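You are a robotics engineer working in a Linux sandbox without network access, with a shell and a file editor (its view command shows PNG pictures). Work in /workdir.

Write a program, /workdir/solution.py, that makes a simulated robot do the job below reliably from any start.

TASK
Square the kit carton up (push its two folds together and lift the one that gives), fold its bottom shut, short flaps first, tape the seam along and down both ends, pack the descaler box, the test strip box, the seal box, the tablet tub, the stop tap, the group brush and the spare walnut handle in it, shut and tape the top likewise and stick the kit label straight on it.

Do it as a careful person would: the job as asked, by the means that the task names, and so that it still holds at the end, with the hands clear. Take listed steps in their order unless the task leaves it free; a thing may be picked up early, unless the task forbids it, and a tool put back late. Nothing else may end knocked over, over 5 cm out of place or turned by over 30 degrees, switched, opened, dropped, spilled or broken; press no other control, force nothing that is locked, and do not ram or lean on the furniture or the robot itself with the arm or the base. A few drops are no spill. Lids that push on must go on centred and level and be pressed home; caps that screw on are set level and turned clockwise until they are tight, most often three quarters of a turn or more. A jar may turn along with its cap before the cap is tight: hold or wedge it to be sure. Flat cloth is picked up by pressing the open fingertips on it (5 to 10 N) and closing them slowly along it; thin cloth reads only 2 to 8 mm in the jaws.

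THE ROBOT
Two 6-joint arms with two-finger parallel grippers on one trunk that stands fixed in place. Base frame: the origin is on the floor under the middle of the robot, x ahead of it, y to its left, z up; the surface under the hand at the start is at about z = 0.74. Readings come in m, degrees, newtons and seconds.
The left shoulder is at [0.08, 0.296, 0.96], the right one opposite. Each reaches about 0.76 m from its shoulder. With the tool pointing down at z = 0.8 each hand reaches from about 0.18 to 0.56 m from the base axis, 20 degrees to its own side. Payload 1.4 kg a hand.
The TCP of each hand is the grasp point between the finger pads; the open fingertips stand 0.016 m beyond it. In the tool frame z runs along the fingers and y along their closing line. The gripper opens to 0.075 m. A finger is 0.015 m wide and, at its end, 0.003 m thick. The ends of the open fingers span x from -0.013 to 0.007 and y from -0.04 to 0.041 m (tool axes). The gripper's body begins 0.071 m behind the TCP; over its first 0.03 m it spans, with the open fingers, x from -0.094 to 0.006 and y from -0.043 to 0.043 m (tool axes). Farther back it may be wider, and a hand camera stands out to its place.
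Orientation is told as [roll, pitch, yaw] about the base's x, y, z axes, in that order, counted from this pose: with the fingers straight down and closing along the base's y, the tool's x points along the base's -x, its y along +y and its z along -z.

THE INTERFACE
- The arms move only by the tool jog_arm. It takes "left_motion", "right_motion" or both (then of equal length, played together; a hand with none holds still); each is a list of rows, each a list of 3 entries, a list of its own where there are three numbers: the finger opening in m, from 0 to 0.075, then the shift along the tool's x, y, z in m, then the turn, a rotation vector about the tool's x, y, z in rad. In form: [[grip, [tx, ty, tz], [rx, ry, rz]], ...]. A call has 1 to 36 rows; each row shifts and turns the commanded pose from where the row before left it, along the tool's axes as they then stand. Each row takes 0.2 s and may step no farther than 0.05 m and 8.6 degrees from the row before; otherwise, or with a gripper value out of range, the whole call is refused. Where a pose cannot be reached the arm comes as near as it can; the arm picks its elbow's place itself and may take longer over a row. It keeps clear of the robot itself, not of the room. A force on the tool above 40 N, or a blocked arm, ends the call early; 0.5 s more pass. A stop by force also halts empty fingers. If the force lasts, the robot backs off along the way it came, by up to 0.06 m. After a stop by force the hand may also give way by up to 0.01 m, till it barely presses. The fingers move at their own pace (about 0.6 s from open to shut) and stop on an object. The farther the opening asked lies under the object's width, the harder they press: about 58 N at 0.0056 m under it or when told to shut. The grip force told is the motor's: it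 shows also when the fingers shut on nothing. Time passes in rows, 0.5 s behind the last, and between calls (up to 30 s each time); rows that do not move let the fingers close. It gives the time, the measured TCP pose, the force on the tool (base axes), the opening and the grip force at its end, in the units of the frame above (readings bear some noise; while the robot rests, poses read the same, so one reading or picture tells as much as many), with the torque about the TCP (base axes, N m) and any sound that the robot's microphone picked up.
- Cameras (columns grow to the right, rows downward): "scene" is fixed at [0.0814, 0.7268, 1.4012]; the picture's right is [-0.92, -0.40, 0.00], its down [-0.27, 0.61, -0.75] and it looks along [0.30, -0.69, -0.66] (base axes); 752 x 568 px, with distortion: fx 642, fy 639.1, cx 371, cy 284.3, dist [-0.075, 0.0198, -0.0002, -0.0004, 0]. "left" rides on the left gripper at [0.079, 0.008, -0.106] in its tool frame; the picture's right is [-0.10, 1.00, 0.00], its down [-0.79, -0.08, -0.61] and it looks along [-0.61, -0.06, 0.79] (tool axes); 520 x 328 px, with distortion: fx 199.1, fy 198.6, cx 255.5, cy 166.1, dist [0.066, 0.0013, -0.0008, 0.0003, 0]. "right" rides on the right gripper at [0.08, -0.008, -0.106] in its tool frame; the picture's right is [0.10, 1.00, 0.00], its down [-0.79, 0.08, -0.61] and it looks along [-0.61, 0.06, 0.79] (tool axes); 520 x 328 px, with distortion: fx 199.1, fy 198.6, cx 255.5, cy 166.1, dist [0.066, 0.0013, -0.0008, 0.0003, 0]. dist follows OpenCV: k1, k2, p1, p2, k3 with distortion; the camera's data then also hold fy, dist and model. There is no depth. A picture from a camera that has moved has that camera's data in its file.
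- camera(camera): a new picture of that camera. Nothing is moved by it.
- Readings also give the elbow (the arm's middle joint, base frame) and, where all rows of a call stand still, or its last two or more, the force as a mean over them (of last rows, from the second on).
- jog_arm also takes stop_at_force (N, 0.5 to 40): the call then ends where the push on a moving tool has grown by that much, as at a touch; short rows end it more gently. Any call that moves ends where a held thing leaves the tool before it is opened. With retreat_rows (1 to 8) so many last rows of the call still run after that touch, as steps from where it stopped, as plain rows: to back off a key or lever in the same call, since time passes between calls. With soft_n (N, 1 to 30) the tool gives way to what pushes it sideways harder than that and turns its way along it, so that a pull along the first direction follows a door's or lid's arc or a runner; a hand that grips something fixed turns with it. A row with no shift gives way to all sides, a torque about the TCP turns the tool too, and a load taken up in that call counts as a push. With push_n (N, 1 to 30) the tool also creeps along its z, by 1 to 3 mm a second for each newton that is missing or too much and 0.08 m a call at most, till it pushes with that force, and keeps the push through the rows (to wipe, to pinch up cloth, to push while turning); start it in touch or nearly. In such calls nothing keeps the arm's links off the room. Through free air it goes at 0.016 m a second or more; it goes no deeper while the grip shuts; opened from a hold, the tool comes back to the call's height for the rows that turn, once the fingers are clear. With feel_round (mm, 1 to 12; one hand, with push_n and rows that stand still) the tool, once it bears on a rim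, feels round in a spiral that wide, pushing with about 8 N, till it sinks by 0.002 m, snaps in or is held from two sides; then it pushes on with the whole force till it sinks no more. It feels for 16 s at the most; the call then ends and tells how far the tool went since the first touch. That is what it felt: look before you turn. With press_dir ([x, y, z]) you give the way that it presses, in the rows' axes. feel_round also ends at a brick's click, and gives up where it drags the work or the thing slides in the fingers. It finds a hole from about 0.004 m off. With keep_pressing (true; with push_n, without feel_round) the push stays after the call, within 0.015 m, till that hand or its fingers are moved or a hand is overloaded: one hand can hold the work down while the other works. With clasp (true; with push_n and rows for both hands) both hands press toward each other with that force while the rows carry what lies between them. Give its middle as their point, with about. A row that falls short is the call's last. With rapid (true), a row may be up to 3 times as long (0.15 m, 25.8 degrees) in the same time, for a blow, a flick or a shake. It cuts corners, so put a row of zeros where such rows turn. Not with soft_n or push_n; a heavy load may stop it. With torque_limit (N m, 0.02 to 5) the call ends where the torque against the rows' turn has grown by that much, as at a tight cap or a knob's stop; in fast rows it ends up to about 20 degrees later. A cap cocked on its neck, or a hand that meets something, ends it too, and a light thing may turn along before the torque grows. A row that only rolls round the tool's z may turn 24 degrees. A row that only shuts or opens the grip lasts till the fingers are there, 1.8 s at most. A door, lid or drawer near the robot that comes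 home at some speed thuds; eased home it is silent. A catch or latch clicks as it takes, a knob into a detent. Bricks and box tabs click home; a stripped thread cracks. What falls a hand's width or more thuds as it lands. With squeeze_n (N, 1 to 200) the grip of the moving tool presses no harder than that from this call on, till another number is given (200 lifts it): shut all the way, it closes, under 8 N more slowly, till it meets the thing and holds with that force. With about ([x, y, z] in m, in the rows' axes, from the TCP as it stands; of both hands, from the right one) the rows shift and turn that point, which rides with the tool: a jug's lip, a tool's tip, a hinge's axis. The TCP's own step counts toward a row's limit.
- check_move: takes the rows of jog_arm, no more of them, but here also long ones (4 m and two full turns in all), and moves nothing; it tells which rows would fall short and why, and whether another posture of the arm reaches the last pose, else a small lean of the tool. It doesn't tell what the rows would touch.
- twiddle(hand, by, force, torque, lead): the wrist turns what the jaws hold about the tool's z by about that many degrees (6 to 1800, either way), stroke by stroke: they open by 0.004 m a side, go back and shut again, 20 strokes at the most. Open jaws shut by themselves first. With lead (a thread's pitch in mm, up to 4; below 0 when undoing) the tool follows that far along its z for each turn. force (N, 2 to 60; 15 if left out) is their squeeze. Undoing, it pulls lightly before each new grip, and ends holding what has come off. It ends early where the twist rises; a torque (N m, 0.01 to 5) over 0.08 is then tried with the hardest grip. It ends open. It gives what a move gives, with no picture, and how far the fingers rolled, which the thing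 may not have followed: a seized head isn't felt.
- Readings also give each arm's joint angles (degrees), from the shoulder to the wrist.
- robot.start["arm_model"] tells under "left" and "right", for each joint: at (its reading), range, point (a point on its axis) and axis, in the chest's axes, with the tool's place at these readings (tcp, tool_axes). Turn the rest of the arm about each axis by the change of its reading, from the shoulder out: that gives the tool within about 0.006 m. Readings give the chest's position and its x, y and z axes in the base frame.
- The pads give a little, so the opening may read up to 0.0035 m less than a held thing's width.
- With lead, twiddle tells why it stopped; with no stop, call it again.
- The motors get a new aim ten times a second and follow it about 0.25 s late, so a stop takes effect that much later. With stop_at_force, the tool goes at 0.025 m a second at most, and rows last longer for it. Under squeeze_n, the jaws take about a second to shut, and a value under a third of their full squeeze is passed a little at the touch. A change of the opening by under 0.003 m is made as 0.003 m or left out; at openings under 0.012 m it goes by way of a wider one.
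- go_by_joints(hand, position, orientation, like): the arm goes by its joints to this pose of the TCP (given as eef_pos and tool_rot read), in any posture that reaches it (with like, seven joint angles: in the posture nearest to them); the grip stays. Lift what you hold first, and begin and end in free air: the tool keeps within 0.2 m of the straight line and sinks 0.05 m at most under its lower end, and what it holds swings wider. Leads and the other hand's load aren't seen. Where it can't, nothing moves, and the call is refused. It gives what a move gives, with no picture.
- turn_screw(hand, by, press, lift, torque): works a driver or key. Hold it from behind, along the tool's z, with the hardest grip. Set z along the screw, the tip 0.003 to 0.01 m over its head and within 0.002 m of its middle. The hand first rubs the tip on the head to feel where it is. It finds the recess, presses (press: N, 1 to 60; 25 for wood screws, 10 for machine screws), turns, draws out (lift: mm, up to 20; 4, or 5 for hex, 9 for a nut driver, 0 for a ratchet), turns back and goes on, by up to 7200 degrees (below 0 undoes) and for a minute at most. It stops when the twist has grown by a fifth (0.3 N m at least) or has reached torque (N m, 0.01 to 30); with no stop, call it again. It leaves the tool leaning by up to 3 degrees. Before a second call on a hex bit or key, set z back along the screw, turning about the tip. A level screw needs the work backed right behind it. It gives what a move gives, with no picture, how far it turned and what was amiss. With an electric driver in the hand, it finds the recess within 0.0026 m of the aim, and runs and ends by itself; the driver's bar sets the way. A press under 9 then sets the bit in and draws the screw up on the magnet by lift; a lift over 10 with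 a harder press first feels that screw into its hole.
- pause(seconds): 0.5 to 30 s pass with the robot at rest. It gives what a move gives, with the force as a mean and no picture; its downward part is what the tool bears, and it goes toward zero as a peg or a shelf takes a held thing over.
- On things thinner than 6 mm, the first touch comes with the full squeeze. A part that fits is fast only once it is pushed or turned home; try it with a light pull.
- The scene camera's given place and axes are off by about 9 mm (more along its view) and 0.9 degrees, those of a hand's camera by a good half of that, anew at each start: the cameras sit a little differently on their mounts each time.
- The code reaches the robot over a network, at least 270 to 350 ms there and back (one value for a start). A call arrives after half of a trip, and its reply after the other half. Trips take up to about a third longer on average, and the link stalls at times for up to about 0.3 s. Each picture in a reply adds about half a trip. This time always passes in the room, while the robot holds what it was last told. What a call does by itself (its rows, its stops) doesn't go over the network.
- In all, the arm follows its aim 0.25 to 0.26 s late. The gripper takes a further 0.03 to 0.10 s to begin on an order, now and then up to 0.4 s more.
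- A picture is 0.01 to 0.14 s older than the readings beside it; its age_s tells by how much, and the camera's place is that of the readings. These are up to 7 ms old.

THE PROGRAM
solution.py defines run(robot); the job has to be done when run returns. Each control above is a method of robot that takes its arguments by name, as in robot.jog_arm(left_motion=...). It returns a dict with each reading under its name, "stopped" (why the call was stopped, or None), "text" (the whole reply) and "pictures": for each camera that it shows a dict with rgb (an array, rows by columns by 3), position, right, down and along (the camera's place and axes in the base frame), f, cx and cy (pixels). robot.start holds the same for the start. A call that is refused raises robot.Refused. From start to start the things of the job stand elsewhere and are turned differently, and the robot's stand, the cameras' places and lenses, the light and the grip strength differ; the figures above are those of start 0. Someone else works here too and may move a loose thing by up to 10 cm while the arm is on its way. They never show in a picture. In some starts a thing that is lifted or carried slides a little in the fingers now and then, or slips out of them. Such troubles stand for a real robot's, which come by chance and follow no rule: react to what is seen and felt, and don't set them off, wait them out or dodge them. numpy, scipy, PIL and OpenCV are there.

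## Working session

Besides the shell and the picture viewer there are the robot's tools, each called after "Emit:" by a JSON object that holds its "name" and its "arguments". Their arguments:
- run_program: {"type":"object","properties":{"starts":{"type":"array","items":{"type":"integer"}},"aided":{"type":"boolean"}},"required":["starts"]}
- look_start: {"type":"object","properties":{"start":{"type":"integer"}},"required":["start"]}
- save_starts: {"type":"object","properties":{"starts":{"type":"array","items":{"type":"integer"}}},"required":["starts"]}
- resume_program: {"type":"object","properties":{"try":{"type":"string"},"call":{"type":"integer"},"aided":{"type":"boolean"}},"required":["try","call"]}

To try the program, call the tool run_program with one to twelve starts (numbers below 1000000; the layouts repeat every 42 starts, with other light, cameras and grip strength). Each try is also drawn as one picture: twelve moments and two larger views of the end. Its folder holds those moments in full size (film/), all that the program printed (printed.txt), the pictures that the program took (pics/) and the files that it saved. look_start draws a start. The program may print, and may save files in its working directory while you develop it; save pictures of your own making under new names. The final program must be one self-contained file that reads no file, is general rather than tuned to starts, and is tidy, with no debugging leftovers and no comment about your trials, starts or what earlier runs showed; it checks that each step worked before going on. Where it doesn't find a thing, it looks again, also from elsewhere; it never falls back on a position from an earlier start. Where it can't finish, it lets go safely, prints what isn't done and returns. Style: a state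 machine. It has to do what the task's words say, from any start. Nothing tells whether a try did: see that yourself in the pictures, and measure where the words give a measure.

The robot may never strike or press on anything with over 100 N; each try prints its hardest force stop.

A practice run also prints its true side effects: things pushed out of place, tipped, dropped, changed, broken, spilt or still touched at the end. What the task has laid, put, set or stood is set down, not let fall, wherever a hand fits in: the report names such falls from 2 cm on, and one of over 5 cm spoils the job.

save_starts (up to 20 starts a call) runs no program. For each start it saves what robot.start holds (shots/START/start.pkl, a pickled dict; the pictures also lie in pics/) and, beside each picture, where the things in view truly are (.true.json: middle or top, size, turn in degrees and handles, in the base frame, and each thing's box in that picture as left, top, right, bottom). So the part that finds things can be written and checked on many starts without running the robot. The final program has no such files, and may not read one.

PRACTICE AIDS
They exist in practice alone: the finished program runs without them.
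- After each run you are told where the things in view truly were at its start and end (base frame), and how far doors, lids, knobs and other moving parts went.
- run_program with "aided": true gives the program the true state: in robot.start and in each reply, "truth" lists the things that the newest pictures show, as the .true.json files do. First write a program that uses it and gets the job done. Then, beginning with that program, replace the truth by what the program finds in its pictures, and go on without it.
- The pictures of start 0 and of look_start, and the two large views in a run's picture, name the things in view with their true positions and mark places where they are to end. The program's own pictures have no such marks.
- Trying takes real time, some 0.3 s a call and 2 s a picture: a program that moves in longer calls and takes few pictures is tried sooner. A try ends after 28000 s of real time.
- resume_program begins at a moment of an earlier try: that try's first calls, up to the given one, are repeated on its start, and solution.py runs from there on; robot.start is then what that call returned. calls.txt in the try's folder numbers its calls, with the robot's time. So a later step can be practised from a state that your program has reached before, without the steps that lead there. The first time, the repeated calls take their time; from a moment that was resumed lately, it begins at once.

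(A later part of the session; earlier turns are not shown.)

View /workdir/tmp/a.png

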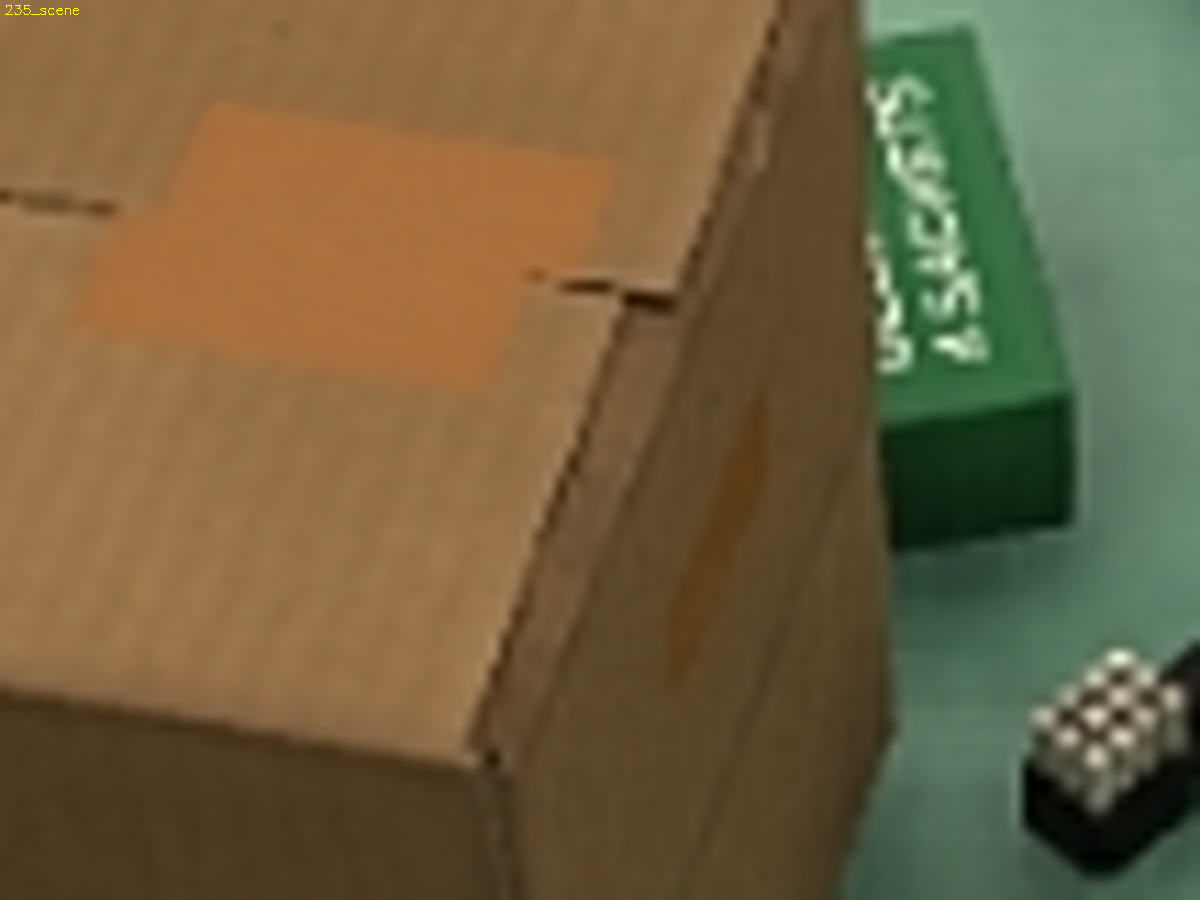

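```bash
cd /workdir; ls; ls src exp | head -100
```

```text
__pycache__
camlib.py
crop.py
exp
kin.py
l.sh
lay.py
mk.sh
pics
recs.py
runs
shots
solution.py
src
start0
tmp
tools_montage.py
v.sh
exp:
e1.py
e10.py
e11.py
e12.py
e13.py
e14.py
e15.py
e16.py
e17.py
e18.py
e19.py
e2.py
e20.py
e21.py
e22.py
e23.py
e24.py
e25.py
e26.py
e27.py
e28.py
e29.py
e3.py
e30.py
e31.py
e32.py
e33.py
e34.py
e35.py
e36.py
e4.py
e5.py
e6.py
e7.py
e8.py
e9.py
st1.py
st2.py
st3.py
st4.py
st5.py
st6.py

src:
ORDER
core.py
dev.py
devtail.py
motion.py
plan.py
```

```bash
cd /workdir; cat src/core.py src/plan.py src/motion.py src/dev.py src/devtail.py mk.sh l.sh
```

```text
import re

import numpy as np
import cv2
from scipy.optimize import least_squares
from scipy.spatial.transform import Rotation as Rot

# ---------------------------------------------------------------- geometry

X, Y, Z = np.eye(3)
DOWN = np.diag([-1.0, 1.0, -1.0])
HANDS = ("left", "right")
SIDE = {"left": 1.0, "right": -1.0}
OTHER = {"left": "right", "right": "left"}


def vec(*a):
    return np.array(a, float)


def unit(v):
    return np.asarray(v, float) / np.linalg.norm(v)


def turn(axis, degrees):
    return Rot.from_rotvec(unit(axis) * np.radians(degrees)).as_matrix()


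def rpy(roll, pitch, yaw):
    return Rot.from_euler("xyz", [roll, pitch, yaw], degrees=True).as_matrix() @ DOWN


def rotvec(R):
    return Rot.from_matrix(R).as_rotvec()


def angle_between(Ra, Rb):
    return np.degrees(np.linalg.norm(rotvec(Ra.T @ Rb)))


def wrap(degrees, period=360.0):
    return (degrees + period / 2) % period - period / 2


def heading(degrees):
    return vec(np.cos(np.radians(degrees)), np.sin(np.radians(degrees)), 0)


def bearing(v):
    return np.degrees(np.arctan2(v[1], v[0]))


def tool_axes(z, x):
    """Tool frame with the fingers along z and its x as near to the given x as can be."""
    z = unit(z)
    x = unit(x - np.dot(x, z) * z)
    return np.column_stack([x, np.cross(z, x), z])


# ---------------------------------------------------------------- arm kinematics

UPPER, FORE, FORE_BEND, LINK = 0.264, np.hypot(0.245, 0.06), np.arctan2(0.06, 0.245), 0.0743
WRIST_TO_TCP = vec(0.044, 0, 0.166)
LIMITS = np.array([[-148, 173], [-88, 118], [2, 175], [-88, 88], [2, 178], [-118, 118]], float)


def arm_base(hand):
    return vec(0.06, 0.3 * SIDE[hand], 0.96)


def chain(hand, q):
    """For rows of six joint angles: the TCP's places and axes, and the places of shoulder, elbow,
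    knuckle, wrist and wrist motor."""
    s = SIDE[hand]
    a = np.radians(q).T[..., None]
    out = np.cos(a[0]) * X - s * np.sin(a[0]) * Y
    normal = s * np.sin(a[0]) * X + np.cos(a[0]) * Y
    way = lambda t: np.sin(t) * out + np.cos(t) * Z
    shoulder = arm_base(hand) + 0.02 * out
    elbow = shoulder + UPPER * way(a[1])
    knuckle = elbow + FORE * way(a[1] + a[2] - FORE_BEND)
    pitch = a[1] + a[2] + a[3]
    link, x0 = way(pitch), way(pitch + np.pi / 2)
    wrist = knuckle + LINK * link
    swing = s * (a[4] - np.pi / 2)
    z = np.cos(swing) * link + np.sin(swing) * normal
    y0 = np.cos(swing) * normal - np.sin(swing) * link
    x = np.cos(a[5]) * x0 - s * np.sin(a[5]) * y0
    y = np.cos(a[5]) * y0 + s * np.sin(a[5]) * x0
    R = np.stack([x, y, z], -1)
    return wrist + R @ WRIST_TO_TCP, R, (shoulder, elbow, knuckle, wrist, wrist - 0.05 * x0)


def forward(hand, q):
    return chain(hand, q)[:2]


def inverse(hand, p, R):
    """Joint angles for a TCP pose, limits not heeded; None beyond the arm's length."""
    s = SIDE[hand]
    w = p - R @ WRIST_TO_TCP - arm_base(hand)
    out = heading(bearing(w))
    normal = vec(-out[1], out[0], 0)
    z = R[:, 2]
    swing = np.arcsin(np.clip(z @ normal, -1, 1))
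    pitch = np.arctan2(z @ out, z[2]) % (2 * np.pi)
    r = w @ out - 0.02 - LINK * np.sin(pitch)
    h = w[2] - LINK * np.cos(pitch)
    c = (r * r + h * h - UPPER ** 2 - FORE ** 2) / (2 * UPPER * FORE)
    if abs(c) > 1:
        return None
    bend = np.arccos(c)
    lift = np.arctan2(r, h) - np.arctan2(FORE * np.sin(bend), UPPER + FORE * np.cos(bend))
    elbow = bend + FORE_BEND
    x0 = np.cos(pitch) * out - np.sin(pitch) * Z
    roll = np.arctan2(-s * (R[:, 0] @ np.cross(z, x0)), R[:, 0] @ x0)
    return vec(-s * bearing(w), np.degrees(lift), np.degrees(elbow), wrap(np.degrees(pitch - lift - elbow)),
               90 + s * np.degrees(swing), np.degrees(roll))


def slack(hand, p, R):
    """Degrees left to the nearest joint limit or to the stretched arm; below 0 when out of reach."""
    q = inverse(hand, p, R)
    if q is None:
        return -50.0
    return min((q - LIMITS[:, 0]).min(), (LIMITS[:, 1] - q).min(), q[2] - 24)


def within_reach(hand, pose):
    """The pose itself, or the nearest one that the joints allow; the place counts more than the turn."""
    p, R = pose[:2]
    if slack(hand, p, R) > 1.5:
        return pose
    low, high = LIMITS[:, 0] + 1.5, LIMITS[:, 1] - 1.5
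    low[2] = 25.5
    q, inward = inverse(hand, p, R), p
    while q is None:
        inward = inward + 0.02 * unit(arm_base(hand) - (inward - R @ WRIST_TO_TCP))
        q = inverse(hand, inward, R)

    def miss(q):
        p1, R1 = forward(hand, q)
        return np.r_[(p1 - p) * 10, rotvec(R1 @ R.T)]
    q = least_squares(miss, np.clip(q, low + 0.01, high - 0.01), bounds=(low, high), xtol=1e-5).x
    return forward(hand, q) + tuple(pose[2:])


def jacobian(hand, q, point=None):
    """Motion of a point that rides with the tool (the TCP by default), and turn, per radian of each joint."""
    p, R = forward(hand, q)
    point = p if point is None else point
    local = R.T @ (point - p)
    columns = []
    for step in np.eye(6) * 0.05:
        p1, R1 = forward(hand, q + step)
        columns.append(np.r_[p1 + R1 @ local - point, rotvec(R1 @ R.T)] / np.radians(0.05))
    return np.array(columns).T


STIFFNESS = vec(80, 80, 80, 10, 10, 10)


def loaded(hand, pose, *loads):
    """The pose to ask for, so that the soft joints come to rest at the given pose while the hand
    exerts these (point, force) loads."""
    q = inverse(hand, *pose)
    if q is None:
        return pose
    torque = sum(jacobian(hand, q, point)[:3].T @ force for point, force in loads)
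    return forward(hand, q + np.degrees(torque / STIFFNESS))
# ---------------------------------------------------------------- ways through free air

TABLE = 0.74
FINGER_BALLS = np.array([[-0.003, 0.002, 0.009, 0.008], [-0.008, 0.005, -0.008, 0.013],
                         [-0.018, 0.007, -0.03, 0.02], [-0.02, 0.004, -0.055, 0.024], [-0.055, 0.004, -0.058, 0.024]])
HAND_BALLS = np.array([[-0.044 + x, y, -0.087, 0.03] for x in (-0.027, 0.027) for y in (-0.02, 0.02)]
                      + [[-0.044, 0, -0.125, 0.038], [0.085, 0, -0.112, 0.024], [0.045, 0, -0.122, 0.014],
                         [0.012, 0, -0.132, 0.016]])
NO_BALLS = np.zeros((0, 4))


def hand_balls(gap, held=NO_BALLS):
    """The hand and what it holds as balls (x, y, z, radius) in the tool's axes."""
    finger = FINGER_BALLS + [0, gap / 2, 0, 0]
    return np.vstack([finger, finger * [1, -1, 1, 1], HAND_BALLS, held])


def arm_balls(hand, q, tool):
    """Middles (one set for each row of joint angles) and radii of the balls that cover an arm."""
    p, R, (shoulder, elbow, knuckle, wrist, motor) = chain(hand, np.atleast_2d(q))
    links = [shoulder + k * (elbow - shoulder) for k in (0.3, 0.53, 0.77, 1)] \
        + [elbow + k * (knuckle - elbow) for k in (0.25, 0.5, 0.75, 1)] + [wrist, motor]
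    middles = np.concatenate([np.stack(links, 1), p[:, None] + tool[:, :3] @ R.transpose(0, 2, 1)], 1)
    return middles, np.r_[0.045, 0.045, 0.045, 0.055, 0.055, 0.05, 0.045, 0.045, 0.042, 0.042, tool[:, 3]]


def block(middle, yaw, size, top):
    """An upright obstacle that stands on the table."""
    return vec(middle[0], middle[1], TABLE), turn(Z, yaw), vec(size[0] / 2, size[1] / 2, top - TABLE)


ROBOT_BLOCKS = [(vec(0.0, 0, 0.7), np.eye(3), vec(0.16, 0.45, 0.19))]


def clearance(middles, radii, blocks, balls=None):
    """For each set of balls, the least distance to the table, the blocks and the other arm's balls."""
    least = middles[..., 2] - TABLE
    for middle, axes, half in blocks:
        d = np.abs((middles - middle) @ axes) - half
        least = np.minimum(least, np.linalg.norm(np.maximum(d, 0), axis=-1) + np.minimum(d.max(-1), 0))
    if balls is not None:
        others, sizes = balls
        squares = (middles ** 2).sum(-1)[..., None] + (others ** 2).sum(-1) - 2 * middles @ others.T
        least = np.minimum(least, (np.sqrt(np.maximum(squares, 0)) - sizes).min(-1))
    return (least - radii).min(-1)


JOINT_LEVERS = vec(0.4, 0.4, 0.35, 0.25, 0.2, 0.12)


def joint_distance(qa, qb):
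    return np.linalg.norm(np.radians(qb - qa) * JOINT_LEVERS, axis=-1)


def find_way(qa, qb, room, margin=0.025):
    """Corners of a way in joint space on which room(q) keeps the margin (less near ends that do not have it)."""
    ends = room(np.array([qa, qb]))

    def shortfall(corners):
        q = np.vstack([np.linspace(a, b, int(joint_distance(a, b) / 0.015) + 2) for a, b in zip(corners, corners[1:])])
        asked = np.minimum(margin, np.minimum(ends[0] - 0.003 + 0.1 * joint_distance(q, qa),
                                              ends[1] - 0.003 + 0.1 * joint_distance(q, qb)))
        return np.maximum(asked - room(q), 0).sum()

    def cost(corners):
        return 200 * shortfall(corners) + sum(joint_distance(a, b) for a, b in zip(corners, corners[1:]))

    if shortfall([qa, qb]) == 0:
        return [qa, qb]
    chance = np.random.default_rng(0)
    low, high = LIMITS[:, 0] + 4, LIMITS[:, 1] - 4
    low[2] = 28
    best = None
    for count, spread in ((1, 20), (2, 20), (2, 35), (3, 30), (3, 45), (4, 45)):
        straight = np.linspace(qa, qb, count + 2)[1:-1]
        tries = [np.clip(straight + chance.normal(0, spread, 6) + chance.normal(0, spread / 2, (count, 6)), low, high)
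                 for _ in range(60)]
        least, via = min(((cost([qa, *via, qb]), via) for via in tries), key=lambda pair: pair[0])
        for size in np.geomspace(15, 3, 160):
            other = np.clip(via + chance.normal(0, size, via.shape) * (chance.random(via.shape) < 0.4), low, high)
            price = cost([qa, *other, qb])
            if price < least:
                least, via = price, other
        if best is None or least < best[0]:
            best = least, [qa, *via, qb]
        if shortfall(best[1]) < 0.003:
            break
    return best[1] if shortfall(best[1]) < 0.04 else None




# ---------------------------------------------------------------- moving the arms

class Trouble(Exception):
    """A step did not work."""


def line(start, end, step=0.03, turn_step=7.0, count=None):
    """Poses from start (left out) to end on a straight line."""
    (pa, Ra), (pb, Rb) = start, end
    rv = rotvec(Ra.T @ Rb)
    n = count or int(np.ceil(max(np.linalg.norm(pb - pa) / step, np.degrees(np.linalg.norm(rv)) / turn_step, 1)))
    return [(pa + (pb - pa) * k / n, Ra @ Rot.from_rotvec(rv * k / n).as_matrix()) for k in range(1, n + 1)]


def resample(start, poses, step, turn_step):
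    out = []
    for pose in poses:
        out += line(out[-1] if out else start, pose, step, turn_step)
    return out


class Rig:
    """The two arms, moved along paths of poses in the frame of their readings."""

    def __init__(self, robot):
        self.robot = robot
        self.last = robot.start
        self.aim = {h: self.pose(h) for h in HANDS}
        self.grip = {h: min(0.075, float(self.last[h + "_finger_gap"])) for h in HANDS}
        self.bias = {h: np.zeros(6) for h in HANDS}
        self.held = {h: NO_BALLS for h in HANDS}
        self.blocks = {}

    def pose(self, hand):
        return vec(*self.last[hand + "_eef_pos"]), rpy(*self.last[hand + "_tool_rot"])

    def joints(self, hand):
        return np.delete(vec(*self.last[hand + "_joint angles"]), 2)

    def force(self, hand):
        return vec(*self.last.get(hand + "_mean force", self.last[hand + "_contact_force"]))

    def gap(self, hand):
        return self.last[hand + "_finger_gap"]

    def rows(self, hand, poses):
        p, R = self.aim[hand]
        rows = []
        for pose in poses:
            if len(pose) > 2:
                self.grip[hand] = pose[2]
            rows.append([float(self.grip[hand]), (R.T @ (pose[0] - p)).tolist(), rotvec(R.T @ pose[1]).tolist()])
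            p, R = pose[:2]
        self.aim[hand] = (p, R)
        return rows

    def steps(self, paths):
        """The paths made equally long, kept within reach and cut into steps that a row can take."""
        n = max(len(path) for path in paths.values())
        out = {h: [] for h in paths}
        at = dict(self.aim)
        for k in range(n):
            to = {h: within_reach(h, path[k] if k < len(path) else path[-1][:2]) for h, path in paths.items()}
            count = max(len(line(at[h][:2], to[h][:2], 0.049, 8.5)) for h in paths)
            for h in paths:
                out[h] += [pose + tuple(to[h][2:]) for pose in line(at[h][:2], to[h][:2], count=count)]
            at.update(to)
        return out

    def play(self, paths, carrying=False, **options):
        """Runs the paths of one or both hands; returns why that was stopped, or None.
        Unless something is carried, a thing that leaves the fingers does not end the move."""
        paths = self.steps(paths)
        while paths[next(iter(paths))]:
            motion = {h + "_motion": self.rows(h, path[:36]) for h, path in paths.items()}
            self.last = self.robot.jog_arm(**motion, **options)
            stopped, done = self.last["stopped"], 36
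            for h in paths:
                if stopped or f"{h} hand out of reach" in self.last["text"]:
                    self.aim[h] = self.pose(h)
            if stopped:
                if carrying or "left the tool" not in stopped:
                    return stopped
                done = int(re.search(r"row (\d+)", stopped).group(1))
            paths = {h: path[done:] for h, path in paths.items()}
            if paths[next(iter(paths))]:
                paths = self.steps(paths)
        return None

    def track(self, paths, chunk=1, most=15.0, gain=0.7, **options):
        """Follows the paths in short calls. After each, the joints are asked for more where they have
        fallen behind, up to a force of about `most`."""
        for k in range(0, max(len(path) for path in paths.values()), chunk):
            wanted = {h: [within_reach(h, pose) for pose in path[k:k + chunk] or path[-1:]] for h, path in paths.items()}
            stopped = self.play({h: [forward(h, inverse(h, *pose[:2]) + self.bias[h]) + tuple(pose[2:]) for pose in part]
                                 for h, part in wanted.items()}, **options)
            if stopped:
                return stopped
            for h, part in wanted.items():
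                q = inverse(h, *part[-1][:2])
                bias = self.bias[h] + gain * (q - inverse(h, *self.pose(h)))
                levers = np.linalg.norm(jacobian(h, q)[:3], axis=0) + 0.03
                self.bias[h] = bias / max(1.0, (np.abs(np.radians(bias)) * STIFFNESS / levers).max() / most)
        return None

    def move(self, hand, *poses, step=0.03, turn_step=7.0, **options):
        return self.play({hand: resample(self.aim[hand], poses, step, turn_step)}, **options)

    def balls(self, hand, q):
        return arm_balls(hand, q, hand_balls(max(self.grip[hand], self.gap(hand)), self.held[hand]))

    def room(self, hand, q, blocks=None):
        """The free room round an arm at these joint angles."""
        other = OTHER[hand]
        middles, radii = self.balls(other, inverse(other, *self.pose(other)))
        blocks = list(self.blocks.values()) if blocks is None else blocks
        return clearance(*self.balls(hand, q), ROBOT_BLOCKS + blocks, (middles[0], radii))

    def way(self, hand, pose):
        """Poses on a way through free air."""
        qa, qb = (inverse(hand, *within_reach(hand, end)[:2]) for end in (self.aim[hand], pose))
        corners = find_way(qa, qb, lambda q: self.room(hand, q))
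        if corners is None:
            raise Trouble(f"no free way for the {hand} arm")
        path = []
        for a, b in zip(corners, corners[1:]):
            for n in range(1, 200):
                leg = list(zip(*forward(hand, np.linspace(a, b, n + 1))))
                if all(np.linalg.norm(p[0] - q[0]) < 0.04 and angle_between(p[1], q[1]) < 8.3 for p, q in zip(leg, leg[1:])):
                    break
            path += leg[1:] + leg[-1:]
        return path[:-1]

    def swing(self, **poses):
        """Takes the hands to these poses through free air, one after the other."""
        for hand, pose in poses.items():
            stopped = self.play({hand: self.way(hand, pose)})
            if stopped:
                return stopped
        return None

    def set_grip(self, hand, gap, **options):
        return self.play({hand: [self.aim[hand] + (gap,)]}, **options)

    def picture(self, camera):
        self.last = {**self.last, **self.robot.camera(camera=camera)}
        return self.last["pictures"][camera]


import builtins, sys, pickle
_log = open("log.txt", "w", buffering=1)
def print(*a, **k):
    builtins.print(*a, **k, file=_log)
def euler(R):
    return Rot.from_matrix(R @ DOWN).as_euler("xyz", degrees=True)
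def show(rig, tag="", hands=HANDS):
    s=f"{rig.last['time_s']:.1f} {tag}"
    for h in hands:
        p,R=rig.pose(h);a,A=rig.aim[h]
        s+=f" | {h[0]} {p.round(3)} off{((p-a)*1000).round(0).astype(int)} {angle_between(R,A):.0f}d F{rig.force(h).round(0).astype(int)} g{rig.gap(h)*1000:.0f}"
    print(s,rig.last['stopped'] or "",*[f"{k}={v}" for k,v in rig.last.items() if 'sound' in k or 'heard' in k])
def truth(rig):
    return {t['name']:t for t in rig.last.get('truth',[])}
def parts(rig):
    T=truth(rig);s="   "
    if 'kit carton' in T: t=T['kit carton'];s+=f"C{t['centre']} y{t['yaw']:.0f} t{t['tilt']:.0f} "
    w=[T[n]['now'] if 'back' not in n else 180-T[n]['now'] for n in T if n.endswith(' wall')]
    if w: s+=f"th={w[0]:.1f} "
    for n in sorted(T):
        if 'flap' in n and abs(T[n]['now'])>=1: s+="".join(w[0] for w in n.split()[2:4])+f"={T[n]['now']:.0f} "
    print(s)
np.set_printoptions(suppress=True,linewidth=200,precision=4)
def lookat(hand,target,dist,az,el,roll=0):
    """tool pose whose camera looks at target (upper part of picture), from azimuth az (direction of view) and elevation el"""
    v=np.cos(np.radians(el))*heading(az)-np.sin(np.radians(el))*Z
    R=turn(v,roll)@tool_axes(v,-Z if el<80 else -heading(az))@turn(Y,12)
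    cam=target-dist*v
    return cam-R@vec(0.08,0,-0.106),R
_play=Rig.play
_rec=open("rec.pkl","wb")
def _rplay(self,paths,**o):
    for h,P in paths.items():
        k=[slack(h,*p[:2]) for p in P];i=int(np.argmin(k))
        if k[i]<-3: print('!! reach',h,i,len(P),round(k[i],1),P[i][0].round(3),inverse(h,*P[i][:2]))
    r=_play(self,paths,**o)
    if 'out of reach' in self.last['text']: print('!!',[l for l in self.last['text'].split('\n') if 'out of reach' in l])
    pickle.dump(dict(aim=dict(self.aim),opt=o,**{k:v for k,v in self.last.items() if k not in('pictures','text')}),_rec);_rec.flush()
    return r
Rig.play=_rplay
import os
def start_no():
    return int(os.path.basename(os.getcwd()).split('start')[-1])
def theta(rig):
    T=truth(rig);w=[T[n]['now'] if 'back' not in n else 180-T[n]['now'] for n in T if n.endswith(' wall')]
    return w[0] if w else None
def front(rig):
    T=truth(rig)
    if 'kit carton' in T: t=T['kit carton'];return vec(*t['centre']),t['yaw']
    t=T['kit carton inside'];return vec(*t['top'])+0.045*heading(t['yaw']+90)-0.086*Z,t['yaw']

_run=run
def run(robot):
    import traceback
    try: _run(robot)
    except Exception: print(traceback.format_exc()[-900:])
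#!/bin/bash
# usage: mk.sh exp.py  -> solution.py from the parts plus an experiment
cd /workdir; cat $(cat src/ORDER | sed 's#^#src/#') src/dev.py "$@" src/devtail.py > solution.py && python3 -m py_compile solution.py
#!/bin/bash
# l.sh [n] : logs of the newest n runs (or $R)
for R in ${R:-$(ls -d /workdir/runs/* | sort -V | tail -${1:-1})}; do echo "== $(basename $R)"; cut -c1-${W:-220} $R/log.txt | tail -${T:-400}; grep -v '^$' $R/printed.txt | tail -12; done
```

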